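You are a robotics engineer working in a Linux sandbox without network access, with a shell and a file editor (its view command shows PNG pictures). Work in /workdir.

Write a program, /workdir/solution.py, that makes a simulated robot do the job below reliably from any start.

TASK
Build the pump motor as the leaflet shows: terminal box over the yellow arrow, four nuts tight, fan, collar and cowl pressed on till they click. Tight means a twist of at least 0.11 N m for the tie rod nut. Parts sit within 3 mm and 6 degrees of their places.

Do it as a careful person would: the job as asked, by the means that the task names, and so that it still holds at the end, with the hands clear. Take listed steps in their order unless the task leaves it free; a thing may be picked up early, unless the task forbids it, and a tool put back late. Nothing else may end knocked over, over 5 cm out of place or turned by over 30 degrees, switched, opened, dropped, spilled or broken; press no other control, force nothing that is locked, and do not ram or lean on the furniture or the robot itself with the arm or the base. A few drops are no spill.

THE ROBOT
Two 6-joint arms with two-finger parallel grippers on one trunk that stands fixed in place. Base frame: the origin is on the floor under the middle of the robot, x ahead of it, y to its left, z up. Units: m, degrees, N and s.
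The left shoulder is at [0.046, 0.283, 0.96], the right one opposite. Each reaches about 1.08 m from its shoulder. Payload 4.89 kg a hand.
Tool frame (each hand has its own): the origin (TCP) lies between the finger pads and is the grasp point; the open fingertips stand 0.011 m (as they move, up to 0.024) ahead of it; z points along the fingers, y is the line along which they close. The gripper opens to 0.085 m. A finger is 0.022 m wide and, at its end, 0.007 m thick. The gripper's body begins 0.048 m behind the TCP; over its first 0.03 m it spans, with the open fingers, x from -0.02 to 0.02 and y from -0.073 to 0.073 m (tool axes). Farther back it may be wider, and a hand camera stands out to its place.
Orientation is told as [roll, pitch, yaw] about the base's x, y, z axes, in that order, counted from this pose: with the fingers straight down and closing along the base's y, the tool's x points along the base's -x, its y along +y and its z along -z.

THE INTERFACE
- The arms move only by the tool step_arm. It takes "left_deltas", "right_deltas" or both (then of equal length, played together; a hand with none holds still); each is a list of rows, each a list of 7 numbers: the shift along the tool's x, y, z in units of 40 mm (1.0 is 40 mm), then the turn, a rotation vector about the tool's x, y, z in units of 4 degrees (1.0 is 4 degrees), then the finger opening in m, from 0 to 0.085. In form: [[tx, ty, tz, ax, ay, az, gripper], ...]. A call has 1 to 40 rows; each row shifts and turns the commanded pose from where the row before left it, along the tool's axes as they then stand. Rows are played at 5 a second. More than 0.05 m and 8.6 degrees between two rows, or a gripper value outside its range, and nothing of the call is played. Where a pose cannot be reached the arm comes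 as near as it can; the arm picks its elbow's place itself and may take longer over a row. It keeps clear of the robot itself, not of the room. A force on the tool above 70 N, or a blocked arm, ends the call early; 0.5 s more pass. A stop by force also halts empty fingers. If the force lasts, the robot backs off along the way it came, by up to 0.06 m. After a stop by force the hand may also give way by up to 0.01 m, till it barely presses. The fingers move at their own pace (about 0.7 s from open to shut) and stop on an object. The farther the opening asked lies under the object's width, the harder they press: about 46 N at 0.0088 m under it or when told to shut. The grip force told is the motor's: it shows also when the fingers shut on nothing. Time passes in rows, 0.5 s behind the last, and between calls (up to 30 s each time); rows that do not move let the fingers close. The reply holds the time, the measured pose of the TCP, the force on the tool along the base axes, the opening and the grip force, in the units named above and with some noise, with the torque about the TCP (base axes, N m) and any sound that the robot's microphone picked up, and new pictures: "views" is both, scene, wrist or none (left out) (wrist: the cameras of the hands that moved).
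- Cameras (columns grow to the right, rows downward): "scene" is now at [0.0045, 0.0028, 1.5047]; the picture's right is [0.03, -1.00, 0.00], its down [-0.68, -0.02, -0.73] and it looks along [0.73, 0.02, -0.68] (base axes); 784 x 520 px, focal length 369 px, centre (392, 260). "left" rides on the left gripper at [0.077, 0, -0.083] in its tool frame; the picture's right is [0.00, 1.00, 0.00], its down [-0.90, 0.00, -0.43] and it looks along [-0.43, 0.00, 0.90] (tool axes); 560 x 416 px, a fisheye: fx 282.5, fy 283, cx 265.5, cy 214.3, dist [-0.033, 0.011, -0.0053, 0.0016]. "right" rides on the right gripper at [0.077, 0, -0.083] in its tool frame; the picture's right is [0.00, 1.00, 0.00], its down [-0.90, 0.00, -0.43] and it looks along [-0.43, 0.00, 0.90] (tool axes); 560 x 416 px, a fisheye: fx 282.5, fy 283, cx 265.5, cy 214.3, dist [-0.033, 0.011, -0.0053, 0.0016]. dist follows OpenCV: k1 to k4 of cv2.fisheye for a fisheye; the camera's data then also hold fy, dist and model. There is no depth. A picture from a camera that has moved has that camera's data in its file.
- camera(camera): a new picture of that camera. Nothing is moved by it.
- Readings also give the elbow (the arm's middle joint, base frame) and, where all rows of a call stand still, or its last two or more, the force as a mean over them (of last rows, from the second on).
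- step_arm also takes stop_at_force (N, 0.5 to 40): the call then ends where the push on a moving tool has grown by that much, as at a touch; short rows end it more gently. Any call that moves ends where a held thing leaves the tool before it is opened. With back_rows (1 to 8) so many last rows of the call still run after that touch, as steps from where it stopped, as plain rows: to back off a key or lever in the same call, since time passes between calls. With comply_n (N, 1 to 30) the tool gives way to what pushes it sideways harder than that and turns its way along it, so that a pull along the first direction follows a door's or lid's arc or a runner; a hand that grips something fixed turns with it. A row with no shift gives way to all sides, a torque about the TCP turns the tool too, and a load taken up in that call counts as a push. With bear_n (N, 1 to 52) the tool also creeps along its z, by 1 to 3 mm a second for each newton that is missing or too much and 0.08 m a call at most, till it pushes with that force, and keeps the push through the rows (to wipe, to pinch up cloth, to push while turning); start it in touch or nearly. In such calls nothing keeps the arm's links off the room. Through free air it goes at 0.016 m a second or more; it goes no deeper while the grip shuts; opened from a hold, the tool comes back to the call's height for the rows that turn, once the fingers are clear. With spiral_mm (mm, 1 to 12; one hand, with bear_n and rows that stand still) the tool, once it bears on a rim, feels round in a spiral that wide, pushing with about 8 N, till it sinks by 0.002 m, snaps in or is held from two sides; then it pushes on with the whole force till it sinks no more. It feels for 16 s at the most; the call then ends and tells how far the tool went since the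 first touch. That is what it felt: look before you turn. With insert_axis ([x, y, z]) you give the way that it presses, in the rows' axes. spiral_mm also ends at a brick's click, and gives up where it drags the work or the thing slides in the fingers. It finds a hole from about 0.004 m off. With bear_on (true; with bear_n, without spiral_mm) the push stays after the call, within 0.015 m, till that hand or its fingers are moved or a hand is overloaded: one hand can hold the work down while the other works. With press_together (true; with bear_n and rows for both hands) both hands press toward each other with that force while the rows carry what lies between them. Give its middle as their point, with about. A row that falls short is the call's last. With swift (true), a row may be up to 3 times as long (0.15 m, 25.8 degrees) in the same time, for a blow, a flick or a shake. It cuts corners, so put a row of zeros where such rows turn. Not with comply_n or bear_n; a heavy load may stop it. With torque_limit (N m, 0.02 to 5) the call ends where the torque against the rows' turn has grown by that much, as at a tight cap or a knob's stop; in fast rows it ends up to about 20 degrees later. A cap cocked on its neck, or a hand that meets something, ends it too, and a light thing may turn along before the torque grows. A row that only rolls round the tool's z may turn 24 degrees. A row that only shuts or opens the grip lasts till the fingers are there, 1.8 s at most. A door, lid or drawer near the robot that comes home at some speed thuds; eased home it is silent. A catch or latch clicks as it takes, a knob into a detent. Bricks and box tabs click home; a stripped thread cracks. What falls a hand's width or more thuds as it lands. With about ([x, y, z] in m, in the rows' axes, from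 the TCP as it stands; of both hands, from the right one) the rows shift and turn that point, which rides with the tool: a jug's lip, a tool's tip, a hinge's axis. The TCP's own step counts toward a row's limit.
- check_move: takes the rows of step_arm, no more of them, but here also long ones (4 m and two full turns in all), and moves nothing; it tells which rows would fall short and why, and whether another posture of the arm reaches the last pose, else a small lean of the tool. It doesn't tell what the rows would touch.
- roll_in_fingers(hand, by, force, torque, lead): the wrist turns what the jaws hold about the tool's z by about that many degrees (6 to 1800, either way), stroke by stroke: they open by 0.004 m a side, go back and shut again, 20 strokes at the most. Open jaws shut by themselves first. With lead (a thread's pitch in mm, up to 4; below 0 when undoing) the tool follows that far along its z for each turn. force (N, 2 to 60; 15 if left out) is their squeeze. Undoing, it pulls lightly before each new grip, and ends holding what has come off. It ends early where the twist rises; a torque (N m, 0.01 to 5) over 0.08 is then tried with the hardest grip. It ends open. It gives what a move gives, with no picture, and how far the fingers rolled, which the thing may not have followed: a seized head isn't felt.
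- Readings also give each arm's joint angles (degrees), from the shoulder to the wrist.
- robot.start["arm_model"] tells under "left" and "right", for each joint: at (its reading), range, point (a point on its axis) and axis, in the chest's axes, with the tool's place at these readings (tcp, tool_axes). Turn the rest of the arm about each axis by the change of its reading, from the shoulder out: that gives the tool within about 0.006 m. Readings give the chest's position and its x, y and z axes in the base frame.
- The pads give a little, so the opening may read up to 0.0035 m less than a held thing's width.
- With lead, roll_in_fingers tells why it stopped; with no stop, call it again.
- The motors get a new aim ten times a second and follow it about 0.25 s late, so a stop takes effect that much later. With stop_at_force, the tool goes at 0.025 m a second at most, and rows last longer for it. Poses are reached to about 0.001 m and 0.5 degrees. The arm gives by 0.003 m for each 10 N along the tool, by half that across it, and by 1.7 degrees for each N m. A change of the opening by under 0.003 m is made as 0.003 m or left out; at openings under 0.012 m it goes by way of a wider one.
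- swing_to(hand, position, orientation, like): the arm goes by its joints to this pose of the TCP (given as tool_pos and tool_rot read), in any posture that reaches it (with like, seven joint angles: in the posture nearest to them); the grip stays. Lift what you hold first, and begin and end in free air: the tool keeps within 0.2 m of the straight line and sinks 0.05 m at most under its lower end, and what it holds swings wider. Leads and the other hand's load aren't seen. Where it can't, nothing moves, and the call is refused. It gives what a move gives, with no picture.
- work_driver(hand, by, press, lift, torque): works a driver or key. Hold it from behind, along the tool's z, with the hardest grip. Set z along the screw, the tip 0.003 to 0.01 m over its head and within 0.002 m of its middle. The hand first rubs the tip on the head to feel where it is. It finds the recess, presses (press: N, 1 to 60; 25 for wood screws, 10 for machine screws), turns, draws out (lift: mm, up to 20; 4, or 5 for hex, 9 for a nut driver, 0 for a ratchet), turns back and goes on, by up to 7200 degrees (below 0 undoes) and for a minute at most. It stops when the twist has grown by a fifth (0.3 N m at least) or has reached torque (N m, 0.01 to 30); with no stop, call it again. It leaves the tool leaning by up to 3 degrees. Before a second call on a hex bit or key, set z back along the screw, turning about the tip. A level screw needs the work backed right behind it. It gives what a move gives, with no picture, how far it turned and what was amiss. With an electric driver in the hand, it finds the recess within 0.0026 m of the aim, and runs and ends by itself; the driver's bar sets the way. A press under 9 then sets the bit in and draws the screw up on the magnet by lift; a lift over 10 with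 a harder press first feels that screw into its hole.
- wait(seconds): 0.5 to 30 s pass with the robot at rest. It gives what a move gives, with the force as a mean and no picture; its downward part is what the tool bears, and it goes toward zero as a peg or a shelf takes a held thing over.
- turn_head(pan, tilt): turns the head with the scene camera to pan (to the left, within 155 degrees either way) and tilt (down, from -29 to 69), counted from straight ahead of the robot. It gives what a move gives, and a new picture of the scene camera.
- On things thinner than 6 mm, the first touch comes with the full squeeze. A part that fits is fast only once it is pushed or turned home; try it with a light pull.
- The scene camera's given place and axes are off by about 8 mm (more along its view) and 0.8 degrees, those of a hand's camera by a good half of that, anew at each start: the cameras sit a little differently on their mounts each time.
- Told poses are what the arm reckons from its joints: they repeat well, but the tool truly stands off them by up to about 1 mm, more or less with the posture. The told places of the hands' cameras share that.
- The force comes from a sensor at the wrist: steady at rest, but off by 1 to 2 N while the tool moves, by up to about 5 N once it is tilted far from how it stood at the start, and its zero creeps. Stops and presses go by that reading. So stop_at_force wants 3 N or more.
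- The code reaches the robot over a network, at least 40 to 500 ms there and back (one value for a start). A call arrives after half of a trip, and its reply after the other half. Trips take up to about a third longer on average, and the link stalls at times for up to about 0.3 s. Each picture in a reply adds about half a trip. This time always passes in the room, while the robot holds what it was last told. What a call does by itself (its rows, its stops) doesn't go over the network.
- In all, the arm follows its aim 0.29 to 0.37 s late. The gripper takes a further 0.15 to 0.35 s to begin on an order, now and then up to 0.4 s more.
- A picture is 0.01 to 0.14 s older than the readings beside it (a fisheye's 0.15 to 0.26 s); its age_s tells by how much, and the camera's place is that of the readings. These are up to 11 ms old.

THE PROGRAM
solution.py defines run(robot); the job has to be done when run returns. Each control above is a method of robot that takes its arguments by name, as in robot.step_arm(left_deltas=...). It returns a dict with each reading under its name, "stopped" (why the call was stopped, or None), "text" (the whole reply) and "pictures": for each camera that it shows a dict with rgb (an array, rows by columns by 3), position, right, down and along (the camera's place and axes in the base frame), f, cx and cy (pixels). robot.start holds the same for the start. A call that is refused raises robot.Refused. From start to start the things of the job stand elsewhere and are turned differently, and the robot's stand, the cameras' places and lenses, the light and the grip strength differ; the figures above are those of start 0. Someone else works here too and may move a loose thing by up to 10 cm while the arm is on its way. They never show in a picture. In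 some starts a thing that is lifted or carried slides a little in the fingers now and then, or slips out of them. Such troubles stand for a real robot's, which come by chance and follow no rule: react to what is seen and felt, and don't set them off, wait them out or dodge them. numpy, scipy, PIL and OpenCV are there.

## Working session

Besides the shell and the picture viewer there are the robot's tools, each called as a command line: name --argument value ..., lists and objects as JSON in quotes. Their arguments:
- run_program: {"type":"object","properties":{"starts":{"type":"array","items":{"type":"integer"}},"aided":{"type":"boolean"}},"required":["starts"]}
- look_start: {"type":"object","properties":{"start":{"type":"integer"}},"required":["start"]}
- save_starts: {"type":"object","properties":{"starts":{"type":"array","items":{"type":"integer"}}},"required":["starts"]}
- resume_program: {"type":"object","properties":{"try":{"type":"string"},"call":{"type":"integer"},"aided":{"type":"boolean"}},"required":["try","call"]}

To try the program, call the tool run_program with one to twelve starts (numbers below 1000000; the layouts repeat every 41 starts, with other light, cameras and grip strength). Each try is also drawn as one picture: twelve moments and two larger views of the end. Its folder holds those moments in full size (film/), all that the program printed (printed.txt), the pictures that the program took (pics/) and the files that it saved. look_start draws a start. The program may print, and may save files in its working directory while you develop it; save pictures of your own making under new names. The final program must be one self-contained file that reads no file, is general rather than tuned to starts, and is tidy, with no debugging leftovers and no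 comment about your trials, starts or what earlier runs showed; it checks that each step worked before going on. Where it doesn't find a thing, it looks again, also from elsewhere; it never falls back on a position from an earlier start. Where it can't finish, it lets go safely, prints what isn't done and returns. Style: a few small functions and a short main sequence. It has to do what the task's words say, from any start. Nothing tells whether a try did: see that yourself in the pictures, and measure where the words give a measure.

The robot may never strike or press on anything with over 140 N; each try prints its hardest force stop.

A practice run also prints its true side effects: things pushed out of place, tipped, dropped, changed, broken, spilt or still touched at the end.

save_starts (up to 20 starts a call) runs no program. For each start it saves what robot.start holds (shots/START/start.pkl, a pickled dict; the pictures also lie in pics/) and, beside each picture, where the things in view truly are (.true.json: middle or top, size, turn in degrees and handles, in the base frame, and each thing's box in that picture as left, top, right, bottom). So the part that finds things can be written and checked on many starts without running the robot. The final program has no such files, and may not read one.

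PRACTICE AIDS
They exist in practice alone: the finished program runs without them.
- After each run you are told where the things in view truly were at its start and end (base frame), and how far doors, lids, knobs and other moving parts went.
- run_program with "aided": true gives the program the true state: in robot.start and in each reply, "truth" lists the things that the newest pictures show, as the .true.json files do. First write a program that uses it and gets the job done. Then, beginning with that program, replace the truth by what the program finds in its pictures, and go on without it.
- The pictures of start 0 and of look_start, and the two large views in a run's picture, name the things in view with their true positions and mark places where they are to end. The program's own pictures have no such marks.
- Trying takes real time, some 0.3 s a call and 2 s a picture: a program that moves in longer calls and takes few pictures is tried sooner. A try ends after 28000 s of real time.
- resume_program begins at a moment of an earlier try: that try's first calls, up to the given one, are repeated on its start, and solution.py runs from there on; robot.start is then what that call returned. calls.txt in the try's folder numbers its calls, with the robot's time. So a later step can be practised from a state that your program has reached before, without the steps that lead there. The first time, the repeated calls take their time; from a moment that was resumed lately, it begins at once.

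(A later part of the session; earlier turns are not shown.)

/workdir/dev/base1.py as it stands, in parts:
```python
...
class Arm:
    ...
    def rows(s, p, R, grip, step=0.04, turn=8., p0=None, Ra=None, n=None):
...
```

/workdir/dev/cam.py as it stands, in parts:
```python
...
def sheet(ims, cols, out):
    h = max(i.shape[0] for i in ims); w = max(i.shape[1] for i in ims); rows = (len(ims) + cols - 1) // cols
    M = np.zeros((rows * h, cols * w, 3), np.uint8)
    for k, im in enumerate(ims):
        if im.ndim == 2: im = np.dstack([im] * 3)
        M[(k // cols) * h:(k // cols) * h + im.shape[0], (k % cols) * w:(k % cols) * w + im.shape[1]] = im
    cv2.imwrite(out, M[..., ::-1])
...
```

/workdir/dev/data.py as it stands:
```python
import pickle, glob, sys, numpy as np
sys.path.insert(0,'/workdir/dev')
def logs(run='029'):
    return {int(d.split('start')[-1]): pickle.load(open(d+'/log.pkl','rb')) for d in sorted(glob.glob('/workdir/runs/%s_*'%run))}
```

```bash
cd /workdir; cat > dev/vis.py <<'E'
import numpy as np, cv2
from scipy import ndimage
from scipy.optimize import minimize, least_squares
from scipy.spatial.transform import Rotation as Rot
UP = np.array([0., 0., 1.])
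def sample(image, uv):
    flat = uv.reshape(-1, uv.shape[-2], 2).astype(np.float32)
    return cv2.remap(image, flat, None, cv2.INTER_LINEAR).reshape(uv.shape[:-1] + image.shape[2:])
class View:
    def __init__(self, picture, mount=np.zeros(6)):
        self.picture = picture
        axes = Rot.from_matrix(np.array([picture['right'], picture['down'], picture['along']]).T)
        self.position = picture['position'] + axes.apply(mount[:3])
        self.axes = (axes * Rot.from_rotvec(mount[3:])).as_matrix()
    def prep(self):
        self.image = np.sqrt(self.picture['rgb'].astype(np.float32))
        self.slope = [cv2.Scharr(self.image, -1, *d) / 32 for d in ((1, 0), (0, 1))]
        return self
    def project(self, points):
        p = self.picture
        q = (points - self.position) @ self.axes
        r = np.hypot(q[..., 0], q[..., 1]) + 1e-9
        angle = np.arctan2(r, q[..., 2])
        bent = angle * np.polyval([*p['dist'][::-1], 1], angle ** 2) / r
        return q[..., :2] * bent[..., None] * (p['f'], p['fy']) + (p['cx'], p['cy'])
    def strength(self, P, T):
        uv = self.project(P); t = self.project(P + T * 1e-4) - uv; t /= np.linalg.norm(t, axis=-1, keepdims=True) + 1e-12
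        gx, gy = (sample(s, uv) for s in self.slope)
        n = np.linalg.norm(gx * t[..., 1:] - gy * t[..., :1], axis=-1) - np.linalg.norm(gx * t[..., :1] + gy * t[..., 1:], axis=-1)
        return np.sqrt(np.maximum(n, 0))
def ring(r, z, n=72, c=(0, 0), a0=0, a1=360):
    a = np.radians(np.linspace(a0, a1, n, endpoint=False) + (a1 - a0) / n / 2)
    return np.stack([c[0] + r * np.cos(a), c[1] + r * np.sin(a), z + 0 * a], -1) / 1000, np.stack([-np.sin(a), np.cos(a), 0 * a], -1)
def join(parts): return np.concatenate([p for p, _ in parts]), np.concatenate([t for _, t in parts])
E
cat > /tmp/rz.py <<'E'
import sys; sys.path.insert(0,'/workdir/dev')
from data import *; from vis import *; from cam import sheet
D=logs(); CAL=pickle.load(open('/workdir/dev/cal_sift.pkl','rb'))
spec={'jig':([(18.1,51),(23.3,51),(35.8,55),(39.4,55)],52,30,60),
'wave washer':([(17,16),(13,16)],22,8,22),
'orange-sealed bearing':([(17.5,11),(7.5,11)],22,-3,16),
'motor rotor':([(6,165)],30,90,170),
'upright stator housing':([(45,76),(39.6,76)],56,55,82),
'rear end shield':([(22.3,19),(7.4,19)],50,-3,24),
'cooling fan':([(12.1,22),(6,22)],44,-3,27),
'fan collar':([(11,8),(6,8)],16,-3,13),
'fan cowl':([(26,50),(46,36)],50,-3,55),
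'tie rod nut':([(3,9)],9,-3,13)}
U,T=ring(1000,0,60)
ims=[]
for name in sys.argv[1:] or spec:
    rings,rmax,z0,z1=spec[name]; P,TT=join([ring(*r) for r in rings]); acc=0; errs=[]
    st=0.25 if rmax<25 else 0.4
    r,z=np.meshgrid(np.arange(1,rmax,st),np.arange(z0,z1,st))
    for s,log in D.items():
        if name=='jig': groups=[([l for l in log if l['tag']=='cal' and l['side']==sd][::2],np.array([.85,.04])) for sd in ('left','right')]
        else:
            i=[k for k,l in enumerate(log) if l['tag']=='near '+name][-1]; l=log[i]
            c=min((np.array(t['centre'][:2]) for t in l['truth'] if t['name']==name),key=lambda c:np.linalg.norm(c-l['p'][:2]))
            if 'stator' in name:
                y=np.radians([t['yaw'] for t in l['truth'] if t['name']==name][0]+90); c=c+0.0115*np.array([np.cos(y),np.sin(y)])
            groups=[(log[i-1:i+1],c)]
        for ls,c in groups:
            vs=[View(l['pic'],CAL[s,l['side']]).prep() for l in ls]
            for v in vs:
                f=lambda x:-v.strength(P+[c[0]+x[0]/1e3,c[1]+x[1]/1e3,0.74],TT).mean()
                x0=min(([a,b] for a in np.arange(-2,2.1,.5) for b in np.arange(-2,2.1,.5)),key=f)
                o=minimize(f,x0,method='Nelder-Mead',options=dict(initial_simplex=x0+np.array([[0,0],[.3,0],[0,.3]]))); errs.append(o.x)
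                Q=np.array([c[0]+o.x[0]/1e3,c[1]+o.x[1]/1e3,0.74])+r[...,None,None]*U/1e3+z[...,None,None]*UP/1e3
                acc=acc+np.stack([v.strength(q,np.broadcast_to(T,q.shape)).mean(-1) for q in Q])
    S=acc/len(errs); pk=np.argwhere(S==ndimage.maximum_filter(S,(int(4/st),int(1.4/st)))); pk=sorted(pk,key=lambda p:-S[tuple(p)])[:10]
    print(name,'err mean',np.mean(errs,0).round(2),'sd',np.std(errs,0).round(2),' '.join('(%.1f,%.1f):%.2f'%(r[tuple(p)],z[tuple(p)],S[tuple(p)]) for p in pk),flush=True)
    k=min(380/S.shape[1],380/S.shape[0]); ims.append(cv2.resize((S[::-1]/S.max()*255).astype(np.uint8),None,fx=k,fy=k))
sheet(ims,5,'/tmp/m.png')
E
time python /tmp/rz.py; python - <<'E'
import sys; sys.path.insert(0,'/workdir/dev')
from data import *; from cam import *
D=logs(); ims=[]
for s in (4,20):
    for l in D[s]:
        if l['tag'].startswith('near'): ims.append(cv2.resize(l['pic']['rgb'][120:400,125:405][::-1,::-1],None,fx=1.4,fy=1.4,interpolation=cv2.INTER_CUBIC))
sheet(ims,5,'/tmp/n.png')
E
```

```text
jig err mean [-0.3  -0.47] sd [0.64 0.75] (18.6,50.8):1.66 (35.8,55.2):1.56 (38.2,51.2):1.30 (39.0,54.4):1.30 (5.8,35.6):1.27 (23.0,52.0):1.26 (36.6,58.8):1.23 (20.6,46.0):1.23 (20.6,56.4):1.17 (7.0,38.8):0.99
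wave washer err mean [-1.22 -0.4 ] sd [0.67 0.55] (16.8,16.0):1.85 (13.0,15.8):1.62 (15.5,11.5):1.25 (14.5,20.0):1.22 (21.8,20.8):0.56 (6.2,13.2):0.51 (6.0,19.8):0.51 (1.5,13.5):0.07 (1.0,17.8):0.07 (2.2,9.0):0.07
orange-sealed bearing err mean [-1.54 -0.6 ] sd [0.65 0.41] (7.2,11.0):1.98 (17.5,10.8):1.49 (14.2,11.2):1.10 (10.5,11.2):1.09 (15.5,14.5):1.07 (13.8,1.2):0.90 (11.0,4.0):0.88 (12.2,15.8):0.85 (12.8,6.8):0.84 (16.0,-2.2):0.76
motor rotor err mean [-2.14 -0.7 ] sd [0.7  0.56] (23.4,103.2):1.29 (5.8,164.8):1.09 (4.6,166.8):0.84 (20.6,109.2):0.76 (1.4,123.2):0.76 (7.8,113.2):0.61 (1.0,158.4):0.59 (10.6,110.0):0.57 (9.0,116.0):0.56 (6.6,115.2):0.52
upright stator housing err mean [-0.66  0.05] sd [0.97 0.72] (39.4,75.4):1.67 (27.0,67.0):1.19 (44.6,76.2):1.15 (36.6,71.0):1.13 (42.2,72.6):1.09 (39.0,68.6):1.02 (24.6,63.4):0.91 (29.8,70.2):0.89 (39.0,81.0):0.85 (25.8,59.4):0.79
rear end shield err mean [-1.21 -0.75] sd [0.78 0.62] (7.0,19.0):2.04 (6.2,17.4):1.89 (45.0,9.0):1.25 (41.4,13.0):1.07 (42.2,12.6):1.06 (22.6,18.2):0.97 (39.8,15.0):0.84 (39.8,8.2):0.84 (1.0,11.4):0.77 (2.2,23.8):0.71
cooling fan err mean [0.06 0.29] sd [1.1  1.04] (5.8,21.8):1.61 (39.4,2.2):1.01 (12.2,22.2):0.87 (9.0,19.0):0.65 (9.0,25.0):0.61 (1.0,26.6):0.58 (12.6,12.6):0.46 (3.8,13.8):0.38 (15.8,26.6):0.37 (4.2,1.4):0.36
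fan collar err mean [-0.26 -0.06] sd [0.94 0.51] (6.0,8.0):1.72 (11.0,8.2):1.26 (4.0,4.8):1.22 (8.2,11.5):1.05 (11.2,1.8):1.03 (12.5,5.0):1.01 (8.8,4.5):0.91 (6.0,1.5):0.81 (9.0,-2.5):0.78 (1.0,0.5):0.55
fan cowl err mean [-1.58  0.28] sd [0.95 0.63] (26.2,49.8):1.20 (45.4,35.8):1.05 (43.8,37.4):0.98 (24.2,51.4):0.93 (40.6,40.2):0.78 (37.4,43.0):0.76 (38.6,37.0):0.76 (45.0,1.4):0.72 (33.4,37.0):0.70 (30.6,47.4):0.63
tie rod nut err mean [-0.15  0.05] sd [0.83 0.49] (2.8,9.0):2.07 (5.2,8.5):1.24 (1.0,1.5):0.60 (1.0,-3.0):0.53 (4.0,-2.8):0.43
real	0m34.661s
user	0m34.279s
sys	0m0.463s
```

View /tmp/n.png

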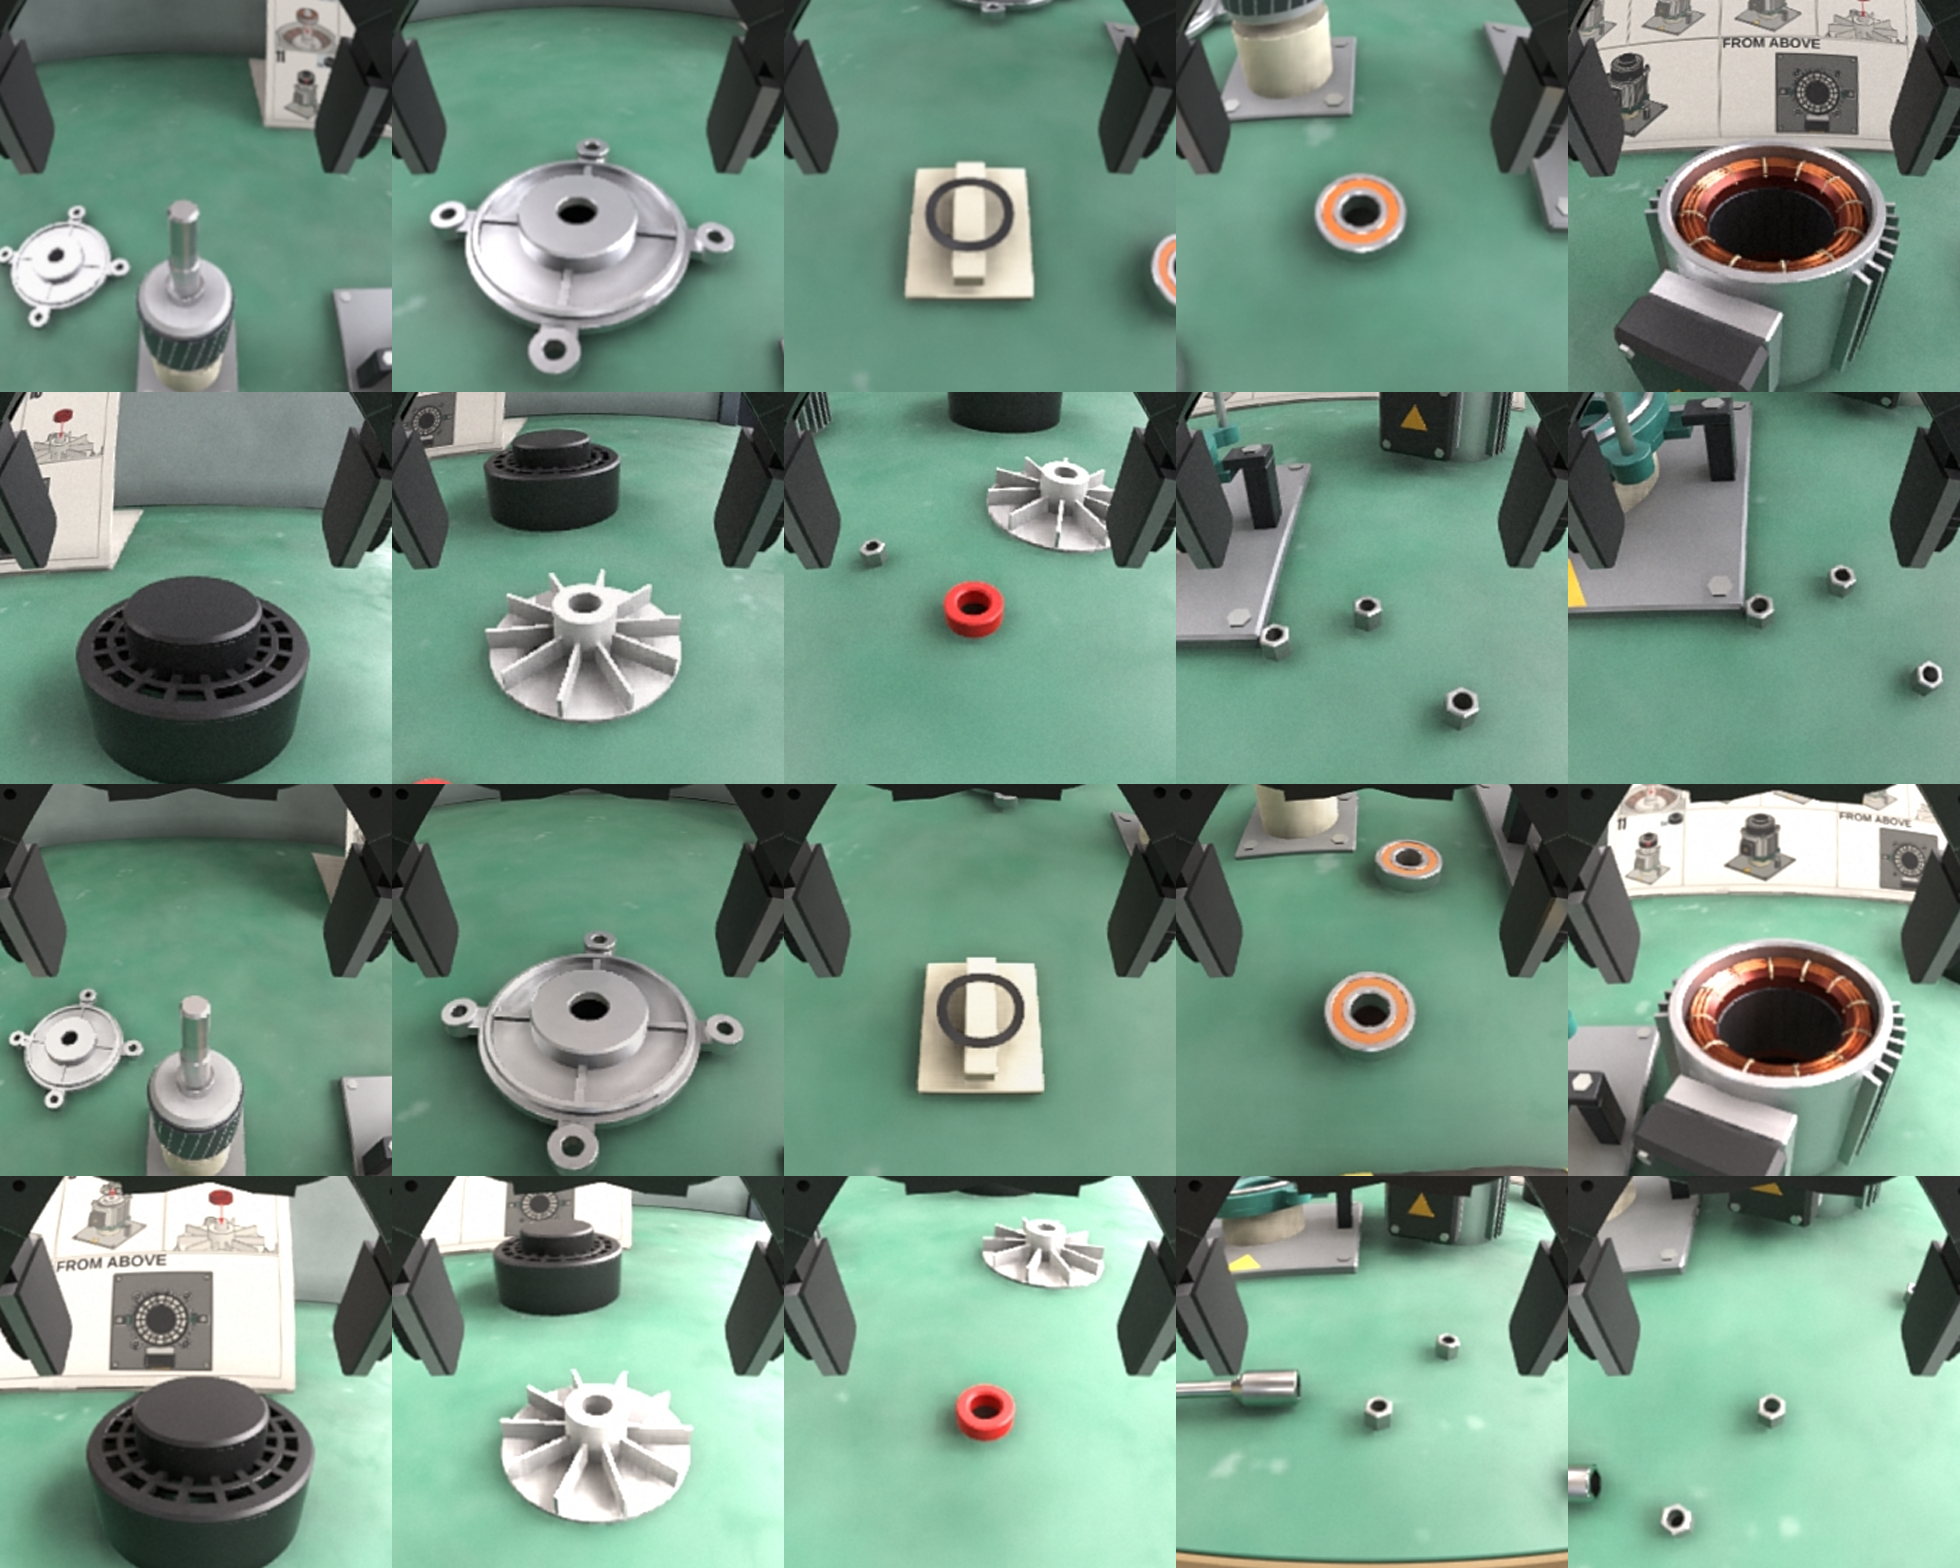

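```bash
cd /workdir; cat > dev/vis.py <<'E'
import numpy as np, cv2
from scipy import ndimage
from scipy.optimize import minimize, least_squares
from scipy.spatial.transform import Rotation as Rot
UP = np.array([0., 0., 1.])
def sample(image, uv):
    flat = uv.reshape(-1, uv.shape[-2], 2).astype(np.float32)
    return cv2.remap(image, flat, None, cv2.INTER_LINEAR, borderMode=cv2.BORDER_REPLICATE).reshape(uv.shape[:-1] + image.shape[2:])
class View:
    def __init__(self, picture, mount=np.zeros(6)):
        self.picture = picture
        self.image = cv2.GaussianBlur(np.sqrt(picture['rgb'].astype(np.float32)), None, 0.6)
        self.slope = np.dstack([cv2.Scharr(self.image, -1, *d) / 32 for d in ((1, 0), (0, 1))])
        self.set_mount(mount)
    def set_mount(self, mount):
        p = self.picture
        axes = Rot.from_matrix(np.array([p['right'], p['down'], p['along']]).T)
        self.position = p['position'] + axes.apply(mount[:3])
        self.axes = (axes * Rot.from_rotvec(mount[3:])).as_matrix()
        return self
    def project(self, points):
        p = self.picture
        q = (points - self.position) @ self.axes
        r = np.hypot(q[..., 0], q[..., 1]) + 1e-9
        angle = np.arctan2(r, q[..., 2])
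        bent = angle * np.polyval([*p['dist'][::-1], 1], angle ** 2) / r
        return q[..., :2] * bent[..., None] * (p['f'], p['fy']) + (p['cx'], p['cy'])
    def strength(self, P, T):
        uv = self.project(P); t = self.project(P + T * 1e-4) - uv; t /= np.linalg.norm(t, axis=-1, keepdims=True) + 1e-12
        g = sample(self.slope, uv); gx, gy = g[..., :3], g[..., 3:]
        n = np.linalg.norm(gx * t[..., 1:] - gy * t[..., :1], axis=-1) - np.linalg.norm(gx * t[..., :1] + gy * t[..., 1:], axis=-1)
        return np.sqrt(np.maximum(n, 0))
    def sees(self, uv):
        u, v = uv[..., 0] - self.picture['cx'], uv[..., 1] - self.picture['cy']
        return (np.hypot(u, v) < 262) & (uv[..., 1] > 2) & (v < np.where(np.abs(u) < 85, 150, 45))
def ring(r, z, n=72, c=(0, 0), a0=0, a1=360):
    a = np.radians(np.linspace(a0, a1, n, endpoint=False) + (a1 - a0) / n / 2)
    return np.stack([c[0] + r * np.cos(a), c[1] + r * np.sin(a), z + 0 * a], -1) / 1000, np.stack([-np.sin(a), np.cos(a), 0 * a], -1)
def join(parts): return np.concatenate([p for p, _ in parts]), np.concatenate([t for _, t in parts])
def ring_map(view, rings, grid, step, k=3):
    total = 0
    for r, z in rings:
        uv = view.project(grid + UP * z / 1000)
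        flat = cv2.GaussianBlur(sample(view.image, uv), None, 0.7)
        slope = cv2.Scharr(flat, -1, 0, 1) + 1j * cv2.Scharr(flat, -1, 1, 0)
        power = (np.abs(slope) ** 2).sum(-1); seen = view.sees(uv)
        field = (slope ** 2).sum(-1) * seen / (power + k * k * np.median(power[seen]) if seen.any() else 1)
        n = int(r / 1000 / step) + 2; x, y = np.mgrid[-n:n + 1, -n:n + 1]; o = x + 1j * y
        w = np.maximum(0, 1 - np.abs(np.abs(o) - r / 1000 / step)); K = w / w.sum() * np.exp(2j * np.angle(o))
        total = total + cv2.filter2D(field.real.astype(np.float32), -1, K.real) + cv2.filter2D(field.imag.astype(np.float32), -1, K.imag)
    return total / len(rings), seen
def make_grid(centre, reach, step):
    g = np.arange(-reach, reach, step)
    return np.array(centre) + np.stack(np.meshgrid(g, g, [0.], indexing='ij'), -1)[:, :, 0]
def climb(f, x0, size):
    x0 = np.array(x0, float); n = len(x0)
    o = minimize(lambda d: -f(x0 + d * size), np.zeros(n), method='Nelder-Mead', options=dict(initial_simplex=np.vstack([np.zeros(n), np.eye(n)]), xatol=0.03, fatol=1))
    return x0 + o.x * size, -o.fun
RINGS = {'jig':[(18.4,51),(23.2,51),(35.8,55),(39.2,55)],
'wave washer':[(16.9,16),(13,16)],
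'orange-sealed bearing':[(17.5,11),(7.3,11),(14.3,11),(10.5,11)],
'motor rotor':[(5.8,165),(23.4,103)],
'upright stator housing':[(44.8,76),(39.5,76),(26.8,68)],
'rear end shield':[(22.4,19),(7.2,19),(45,9),(41.8,13)],
'cooling fan':[(12.1,22),(5.9,22),(39.2,2)],
'fan collar':[(11,8),(6,8)],
'fan cowl':[(26.1,50),(45.6,36)],
'tie rod nut':[(2.9,9),(5.2,9)]}
E
cat > /tmp/cal.py <<'E'
import sys,time; sys.path.insert(0,'/workdir/dev')
from data import *; from vis import *
D=logs(); CAL=pickle.load(open('/workdir/dev/cal_sift.pkl','rb')); out={}
P,T=join([ring(*r) for r in RINGS['jig']]); TOP=UP*0.053
def sight(v,guess,reach):
    best=None
    ray=guess+TOP-v.position; ray/=np.linalg.norm(ray)
    for d in (-0.008,0,0.008):
        G=make_grid(guess+ray*d,reach,0.001); S,_=ring_map(v,RINGS['jig'],G,0.001); i=np.unravel_index(S.argmax(),S.shape)
        if best is None or S[i]>best[0]: best=(S[i],G[i])
    B=np.array([v.axes[:,0],v.axes[:,1],ray*4])
    x,s=climb(lambda x:v.strength(P+best[1]+x@B,T).mean(),[0,0,0],0.0005)
    return best[1]+x@B,best[0]
for s,log in D.items():
    for side in ('left','right'):
        t0=time.time()
        ls=[l for l in log if l['side']==side and l['tag'] in ('survey','cal')]; ls=ls[2:3]+ls[4:]
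        V=[View(l['pic']) for l in ls]; x=np.r_[np.zeros(6),0.855,0.045,0.74]
        for it in range(2):
            m=[sight(v.set_mount(x[:6]),x[6:],0.06) for v in V]
            Q=[(p+TOP-v.position)@v.axes for v,(p,_) in zip(V,m)]
            def f(x):
                e=[]
                for v,q in zip(V,Q):
                    v.set_mount(x[:6]); d=(x[6:]+TOP-v.position)@v.axes-q; u=q/np.linalg.norm(q); e.append((d-0.8*u*(d@u))/0.0003)
                return np.r_[np.concatenate(e),x[:3]/0.005,x[3:6]/0.006]
            r=least_squares(f,x,loss='soft_l1',x_scale=0.005); x=r.x
        print(s,side,'d',np.round((x[:3]-CAL[s,side][:3])*1000,1),np.round(np.degrees(x[3:6]-CAL[s,side][3:]),2),'jig',np.round((x[6:]-[.85,.04,.74])*1000,2),'rms',np.round(np.sqrt((r.fun[:-6]**2).mean())*.3,2),'minS',round(min(q for _,q in m),2),'t',round(time.time()-t0,1))
        out[s,side]=x
pickle.dump(out,open('/workdir/dev/cal_jig.pkl','wb'))
E
time python /tmp/cal.py
```

```text
0 left d [-0.6  2.  -1.7] [0.13 0.22 0.04] jig [ 0.44  0.09 -0.15] rms 0.2 minS 0.39 t 1.0
0 right d [0.9 1.1 0.6] [ 0.34 -0.09 -0.01] jig [-1.39 -0.08 -0.18] rms 0.15 minS 0.42 t 1.0
1 left d [-0.6  1.9 -1.2] [ 0.27  0.15 -0.01] jig [ 0.22 -0.72  0.37] rms 0.11 minS 0.41 t 0.9
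1 right d [-0.   0.3 -1.6] [-0.13 -0.   -0.08] jig [-0.07 -0.27  1.31] rms 0.14 minS 0.53 t 0.9
12 left d [ 0.1  1.7 -0.4] [ 0.31  0.03 -0.03] jig [-1.53 -0.69  1.37] rms 0.19 minS 0.43 t 1.0
12 right d [-1.  -0.7 -0.1] [-0.29  0.26 -0.06] jig [ 0.25 -0.87  1.18] rms 0.11 minS 0.52 t 1.1
16 left d [-0.9  0.9 -0.1] [0.2  0.26 0.03] jig [-0.41 -0.48  0.25] rms 0.1 minS 0.43 t 1.0
16 right d [ 1.  -0.8  1. ] [ 0.   -0.17  0.07] jig [-0.07 -0.12 -0.33] rms 0.09 minS 0.49 t 1.0
2 left d [ 0.3 -0.1  0.4] [ 0.03 -0.05  0.14] jig [-0.91 -1.23 -1.03] rms 0.51 minS 0.39 t 1.1
2 right d [0.9 0.6 0.4] [ 0.2  -0.11 -0.12] jig [-0.34  0.07  0.4 ] rms 0.08 minS 0.47 t 1.0
20 left d [ 1.7 -0.2 -0.1] [-0.11 -0.37  0.16] jig [ 0.3  -1.54 -1.03] rms 0.43 minS 0.43 t 1.0
20 right d [ 0.7  0.9 -1. ] [ 0.06 -0.12 -0.06] jig [ 0.22 -0.18 -0.24] rms 0.18 minS 0.49 t 0.9
25 left d [ 0.5  0.4 -0. ] [ 0.   -0.07 -0.11] jig [-0.31  0.29  0.4 ] rms 0.13 minS 0.43 t 1.0
25 right d [ 0.4 -0.3 -0.8] [-0.15 -0.1   0.02] jig [-1.23  0.49  1.24] rms 0.09 minS 0.58 t 1.0
3 left d [-1.3  0.8 -1.1] [ 0.08  0.34 -0.08] jig [-0.81 -0.56 -0.1 ] rms 0.15 minS 0.39 t 1.0
3 right d [ 0.4  2.1 -2.4] [ 0.11 -0.04 -0.14] jig [-0.42  0.64  0.79] rms 0.17 minS 0.49 t 1.0
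31 left d [-0.2 -0.3 -0.9] [-0.11  0.02  0.09] jig [-0.26 -1.69 -0.42] rms 0.5 minS 0.36 t 1.0
31 right d [ 1.1 -1.3 -0.2] [-0.22 -0.15 -0.1 ] jig [-0.25  0.19  0.47] rms 0.12 minS 0.39 t 1.0
37 left d [ 0.5  0.5 -1.2] [ 0.   -0.21  0.25] jig [ 0.82 -1.1   0.41] rms 0.13 minS 0.35 t 0.9
37 right d [ 1.7  0.9 -0.7] [ 0.27 -0.3  -0.21] jig [-0.42 -0.04  1.94] rms 0.16 minS 0.43 t 0.8
4 left d [-0.6  0.4 -1.4] [-0.03  0.13  0.04] jig [-0.37 -0.9  -0.19] rms 0.13 minS 0.43 t 0.9
4 right d [ 1.3  1.  -0.9] [ 0.11 -0.32  0.03] jig [ 0.41 -0.61  0.79] rms 0.08 minS 0.54 t 0.9
8 left d [-1.2  1.5 -1.4] [ 0.12  0.35 -0.03] jig [-0.26 -0.87  0.74] rms 0.16 minS 0.42 t 0.9
8 right d [ 1.   1.2 -1.2] [ 0.1  -0.19 -0.1 ] jig [-0.56  0.25  1.9 ] rms 0.13 minS 0.51 t 0.9
real	0m23.855s
user	0m23.620s
sys	0m0.306s
```

```bash
cd /workdir; cat > /tmp/det.py <<'E'
import sys,time; sys.path.insert(0,'/workdir/dev')
from data import *; from vis import *
from cam import sheet
D=logs(); CAL=pickle.load(open('/workdir/dev/cal_jig.pkl','rb'))
def truth(ls,name):
    out=[]
    for l in ls:
        for t in l['truth']:
            if t['name']==name:
                c=np.array(t['centre'][:2])
                if 'stator' in name: y=np.radians(t['yaw']+90); c=c+0.0115*np.array([np.cos(y),np.sin(y)])
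                if not any(np.linalg.norm(c-o)<.004 for o in out): out.append(c)
    return out
left=['wave washer','orange-sealed bearing','motor rotor','rear end shield']
if __name__=='__main__':
  for name in sys.argv[1:] or list(RINGS)[1:]:
    side='left' if name in left else 'right'; rows=[]; t0=time.time()
    for s,log in D.items():
        x=CAL[s,side]; ls=[l for l in log if l['side']==side and l['tag']=='survey']; V=[View(l['pic'],x[:6]) for l in ls]
        G=make_grid([0.84,0.26 if side=='left' else -0.2,x[8]],0.28,0.001)
        M=[ring_map(v,RINGS[name],G,0.001) for v in V]
        W=[seen/np.linalg.norm(G-v.position,axis=-1)**4+1e-6 for v,(S,seen) in zip(V,M)]
        S=sum(w*m[0] for w,m in zip(W,M))/sum(W)
        pk=np.argwhere(S==ndimage.maximum_filter(S,15)); pk=sorted(pk,key=lambda p:-S[tuple(p)])[:12]; tr=truth(ls,name)
        good=[S[tuple(p)] for p in pk if any(np.linalg.norm(G[tuple(p)][:2]-c)<.004 for c in tr)]
        bad=[p for p in pk if not any(np.linalg.norm(G[tuple(p)][:2]-c)<.004 for c in tr)][0]
        rows.append('%d: %d/%d %.2f|%.2f@%s'%(s,len(good),len(tr),min(good or [0]),S[tuple(bad)],G[tuple(bad)][:2].round(2)))
    print(name,round((time.time()-t0)/12,1),'s;',' '.join(rows),flush=True)
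E
time python /tmp/det.py
```

```text
wave washer 0.5 s; 0: 1/1 0.93|0.87@[0.67 0.29] 1: 1/1 0.85|0.89@[0.69 0.31] 12: 1/1 0.90|0.85@[0.68 0.29] 16: 1/1 0.94|0.85@[0.69 0.18] 2: 1/1 0.85|0.87@[0.67 0.22] 20: 1/1 0.85|0.85@[0.72 0.19] 25: 1/1 0.94|0.89@[0.66 0.25] 3: 1/1 0.91|0.84@[0.65 0.23] 31: 1/1 0.89|0.78@[0.79 0.19] 37: 1/1 0.87|0.79@[0.79 0.21] 4: 1/1 0.90|0.87@[0.7  0.28] 8: 1/1 0.93|0.83@[0.74 0.21]
orange-sealed bearing 1.1 s; 0: 2/2 0.94|0.67@[0.73 0.37] 1: 2/2 0.94|0.60@[0.73 0.37] 12: 2/2 0.92|0.64@[0.73 0.37] 16: 2/2 0.89|0.63@[0.73 0.37] 2: 2/2 0.91|0.61@[0.73 0.37] 20: 2/2 0.92|0.65@[0.73 0.37] 25: 2/2 0.91|0.64@[0.73 0.37] 3: 2/2 0.87|0.60@[0.73 0.37] 31: 2/2 0.86|0.63@[0.73 0.37] 37: 2/2 0.82|0.62@[0.73 0.37] 4: 2/2 0.94|0.64@[0.73 0.37] 8: 2/2 0.80|0.62@[0.73 0.37]
motor rotor 0.6 s; 0: 1/1 0.71|0.38@[0.84 0.05] 1: 1/1 0.75|0.49@[0.85 0.06] 12: 1/1 0.73|0.44@[0.84 0.05] 16: 1/1 0.54|0.47@[0.63 0.06] 2: 1/1 0.62|0.40@[0.84 0.05] 20: 1/1 0.66|0.44@[0.84 0.05] 25: 1/1 0.61|0.39@[0.84 0.05] 3: 1/1 0.64|0.38@[0.62 0.09] 31: 1/1 0.73|0.40@[0.84 0.05] 37: 1/1 0.65|0.39@[0.85 0.05] 4: 1/1 0.63|0.45@[0.84 0.05] 8: 1/1 0.75|0.43@[0.84 0.05]
upright stator housing 0.9 s; 0: 1/1 0.80|0.47@[0.84 0.02] 1: 1/1 0.82|0.47@[0.85 0.02] 12: 1/1 0.81|0.45@[0.85 0.02] 16: 1/1 0.81|0.49@[0.86 0.03] 2: 1/1 0.81|0.43@[0.84 0.03] 20: 1/1 0.82|0.46@[0.85 0.02] 25: 1/1 0.84|0.46@[0.84 0.02] 3: 1/1 0.82|0.53@[0.86 0.03] 31: 1/1 0.82|0.47@[0.84 0.03] 37: 1/1 0.81|0.45@[0.85 0.02] 4: 1/1 0.79|0.48@[0.86 0.03] 8: 1/1 0.85|0.45@[0.85 0.02]
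rear end shield 1.1 s; 0: 1/1 0.81|0.41@[0.73 0.37] 1: 1/1 0.79|0.40@[0.85 0.04] 12: 0/1 0.00|0.71@[1.   0.41] 16: 1/1 0.68|0.37@[0.73 0.37] 2: 1/1 0.78|0.37@[0.85 0.04] 20: 1/1 0.79|0.41@[0.86 0.03] 25: 1/1 0.72|0.40@[0.85 0.04] 3: 1/1 0.64|0.35@[0.85 0.03] 31: 1/1 0.74|0.35@[0.73 0.37] 37: 1/1 0.70|0.35@[0.74 0.37] 4: 1/1 0.73|0.40@[0.85 0.03] 8: 1/1 0.73|0.40@[0.85 0.03]
cooling fan 0.8 s; 0: 1/1 0.82|0.41@[ 0.67 -0.32] 1: 1/1 0.77|0.36@[ 0.66 -0.28] 12: 1/1 0.79|0.39@[ 0.62 -0.2 ] 16: 1/1 0.85|0.41@[ 0.67 -0.33] 2: 1/1 0.82|0.41@[ 0.62 -0.22] 20: 1/1 0.71|0.34@[0.85 0.05] 25: 1/1 0.80|0.34@[ 0.62 -0.23] 3: 1/1 0.86|0.34@[0.85 0.05] 31: 1/1 0.82|0.39@[ 0.69 -0.22] 37: 1/1 0.82|0.46@[ 0.62 -0.3 ] 4: 1/1 0.81|0.35@[0.85 0.05] 8: 1/1 0.79|0.36@[ 0.72 -0.24]
fan collar 0.5 s; 0: 1/1 0.95|0.52@[ 0.72 -0.21] 1: 1/1 0.95|0.55@[ 0.62 -0.23] 12: 1/1 0.92|0.53@[0.64 0.03] 16: 1/1 0.95|0.49@[ 0.76 -0.02] 2: 1/1 0.95|0.54@[ 0.68 -0.08] 20: 1/1 0.89|0.62@[ 0.64 -0.05] 25: 1/1 0.95|0.54@[ 0.74 -0.19] 3: 1/1 0.94|0.63@[ 0.64 -0.13] 31: 1/1 0.92|0.50@[ 0.81 -0.09] 37: 1/1 0.96|0.55@[ 0.65 -0.13] 4: 1/1 0.93|0.56@[ 0.79 -0.08] 8: 1/1 0.91|0.55@[ 0.72 -0.17]
fan cowl 0.6 s; 0: 1/1 0.70|0.52@[0.85 0.04] 1: 1/1 0.75|0.52@[0.85 0.04] 12: 1/1 0.72|0.48@[ 0.88 -0.15] 16: 1/1 0.76|0.50@[ 0.88 -0.11] 2: 1/1 0.76|0.47@[0.85 0.05] 20: 1/1 0.75|0.55@[0.85 0.04] 25: 1/1 0.76|0.50@[0.85 0.04] 3: 1/1 0.77|0.53@[ 0.88 -0.1 ] 31: 1/1 0.76|0.51@[0.85 0.04] 37: 1/1 0.76|0.56@[0.85 0.04] 4: 1/1 0.75|0.45@[0.86 0.05] 8: 1/1 0.71|0.54@[0.85 0.04]
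tie rod nut 0.5 s; 0: 4/4 0.74|0.86@[ 0.67 -0.32] 1: 4/4 0.74|0.82@[ 0.66 -0.28] 12: 4/4 0.64|0.69@[ 0.62 -0.2 ] 16: 4/4 0.63|0.80@[ 0.68 -0.33] 2: 4/4 0.73|0.76@[ 0.63 -0.23] 20: 4/4 0.76|0.75@[ 0.73 -0.27] 25: 4/4 0.73|0.72@[ 0.62 -0.24] 3: 4/4 0.67|0.77@[ 0.78 -0.03] 31: 4/4 0.66|0.76@[ 0.7  -0.23] 37: 4/4 0.57|0.91@[ 0.62 -0.3 ] 4: 4/4 0.67|0.73@[ 0.92 -0.03] 8: 4/4 0.70|0.82@[ 0.73 -0.24]
real	1m20.319s
user	1m19.809s
sys	0m1.777s
```

```bash
cd /workdir; for r in 026 027; do sed -n '/^def arc/,$p' runs/${r}_start0/solution.py | tail -n +4; echo ------; done; sed -n '/^def run/,$p' runs/020_start0/solution.py; grep -h -A3 "check_move" runs/02[0-5]*/solution.py | head -12; grep -h "fall short" runs/*/printed.txt | cut -c1-400 | sort -u | head -5
```

```text
def run(robot):
    L, A = Arm(robot, 'left'), Arm(robot, 'right')
    def tr(cam='right'):
        return [(t['name'][:8], t['centre'][2], t['yaw'], t['tilt']) for t in robot.camera(camera=cam)['truth'] if t['name'][-3:] in ('nut', 'eld') and t['centre'][2] > 0.8]
    A.grip = 0.022
    for d, sw in [((-1, 1), 20)]:
        A.go([0.68, -0.2, 0.95], ori(20, 20))
        for _ in range(3):
            t = [t for t in robot.camera(camera='right')['truth'] if t['name'][-3:] == 'nut' and t['centre'][2] < 0.8][0]; x, y = t['centre'][:2]; a = t['yaw']
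            yaw = (a + 10) % 60 - 10
            p, G = npose(np.array([x, y, 0.743]), yaw); A.go(p + UP * 0.04, G, grip=0.022)
        A.fine(p, G); A.jaw(0.); A.show('nut')
        rod = AX + np.array([*d, 0]) * 0.0389
        A.by([0, 0, 0.19]); p, G = npose(rod + UP * 0.925, 96); A.go(p, G); A.fine(*npose(rod + UP * 0.892, 96)); A.show('above')
        A.go(*npose(rod + UP * 0.880, 96), step=0.001, stop_at_force=3); A.hold(); A.show('down'); print(tr())
        P = rod + UP * 0.8845
        for k in range(17):
            A.grip = 0.; rows = ([] if k == 0 else A.still(1)) + arc(A, P, 96, -24, sw, -0.00033) + A.still(1); P = P - UP * 0.00033
            A.grip = 0.016; A.play(rows + A.still(1) + arc(A, P, -24, 96, 24) + A.still(1), swift=True)
            if k in (0, 2, 8, 16): A.show('  back'); print(tr())
        A.by([0, 0, 0.05])
    state = {}
    for d in [(1, 1), (-1, -1), (1, -1), (-1, 1)] * 2:
        P = AX + np.array([*d, 0]) * 0.0389 + UP * 0.879; yaw = (state.get(d, 96) - 30) % 60 + 30 if d in state else 96
        A.grip = 0.02; A.go(*npose(P + UP * 0.05, 60)); A.go(*npose(P + UP * 0.015, yaw)); A.fine(*npose(P, yaw)); A.hold(); tare = A.T[2]; A.jaw(0.); log = [A.w]
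        for k in range(40):
            if yaw < -20:
                A.grip = 0.02; A.play(A.still(1) + arc(A, P, yaw, yaw + 120, 24) + A.still(1), swift=True); yaw += 120; A.jaw(0.); log.append('|')
            A.play(arc(A, P, yaw, yaw - 8, 8), free=False); yaw -= 8; log.append('%d:%.2f/%.1f' % (yaw, A.T[2], A.w * 1000))
            if A.w > 0.0106: break
        A.jaw(0.02); A.hold(); state[d] = yaw + 8
        print(d, 'tare', tare, A.T[2], *log); A.by([0, 0, 0.05]); print(tr())
------
def run(robot):
    L, A = Arm(robot, 'left'), Arm(robot, 'right')
    def tr(name, cam='right'):
        return [(t['centre'], t['yaw'], t['tilt'], t['foot_top_z']) for t in robot.camera(camera=cam)['truth'] if name in t['name']]
    L.go([0.72, 0.17, 0.95], ori(-40, 45), grip=0.085)
    for name, guess, w, h, tilt, ztop in [('cooling fan', (0.889, -0.355), 0.024, 0.0135, 25, 0.918), ('collar', (0.672, -0.32), 0.022, 0.0015, 25, 0.918), ('cowl', (1.017, -0.279), 0.052, 0.038, 30, 0.905)]:
        A.go([0.78, -0.15, 0.98], ori(20, tilt), grip=w + 0.016); G = ori(10, tilt); xy = guess
        for hh in (0.12, 0.05, 0.045):
            A.go(tcp([*xy, TABLE + h + hh], G, w, 0.011), G); xy = tr(name)[0][0][:2]
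        A.fine(tcp(np.array([*xy, TABLE + h]) - dirn(10) * 0.003, G, w, 0.011), G); A.jaw(0.); A.show(name); A.look()
        A.by([0, 0, 0.21]); G = ori(30, tilt)
        at = lambda z: tcp(AX + UP * (z + h) - dirn(30) * 0.003, G, w, 0.011)
        A.go(at(0.945), G); A.fine(at(0.924), G); A.show('above'); print(tr(name, 'left'))
        A.go(at(0.86), G, step=0.002, stop_at_force=4); A.hold(); A.show('touch'); print(tr(name, 'left'))
        for i in range(30):
            A.by([0, 0, -0.002], still=2, free=False); A.show('   push')
            if A.F[2] > 48: break
        print(tr(name, 'left')); A.go(A.p, A.R); A.jaw(w + 0.012); A.by(-G[:, 2] * 0.03 + UP * 0.04); print(tr(name, 'left')); A.look()
------
def run(robot):
    L, A = Arm(robot, 'left'), Arm(robot, 'right')
    def tr(name='stator', cam='right'):
        return [(t['centre'], t['yaw'], t['tilt'], t['foot_top_z']) for t in robot.camera(camera=cam)['truth'] if name in t['name']]
    V = ori(0, 0)
    L.jaw(0.024); L.fine(tcp(AX + UP * 0.892, V, 0.024), V, step=0.01); L.show('above')
    for i in range(14):
        L.play([[0, 0, 0.05, 0, 0, 0, L.grip]] + [[0] * 6 + [L.grip]] * 2); L.show('push')
        if L.F[2] > 50: break
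    print(tr('rear'), tr('rotor'), tr('stator'))
    L.by([0, 0, 0.08]); print(tr('rear'), tr('rotor')); L.look()
{'stopped': None, 'text': 'right hand would fall short: row 1 (row 1: joint 3 at its end (1 is at the shoulder); short by 0.082 m and 0.0 degrees; no clear posture reaches the last pose from here)', 'right hand would fall short': 'row 1 (row 1: joint 3 at its end (1 is at the shoulder); short by 0.082 m and 0.0 degrees; no clear posture reaches the last pose from here)', 'pictures': {}}
```

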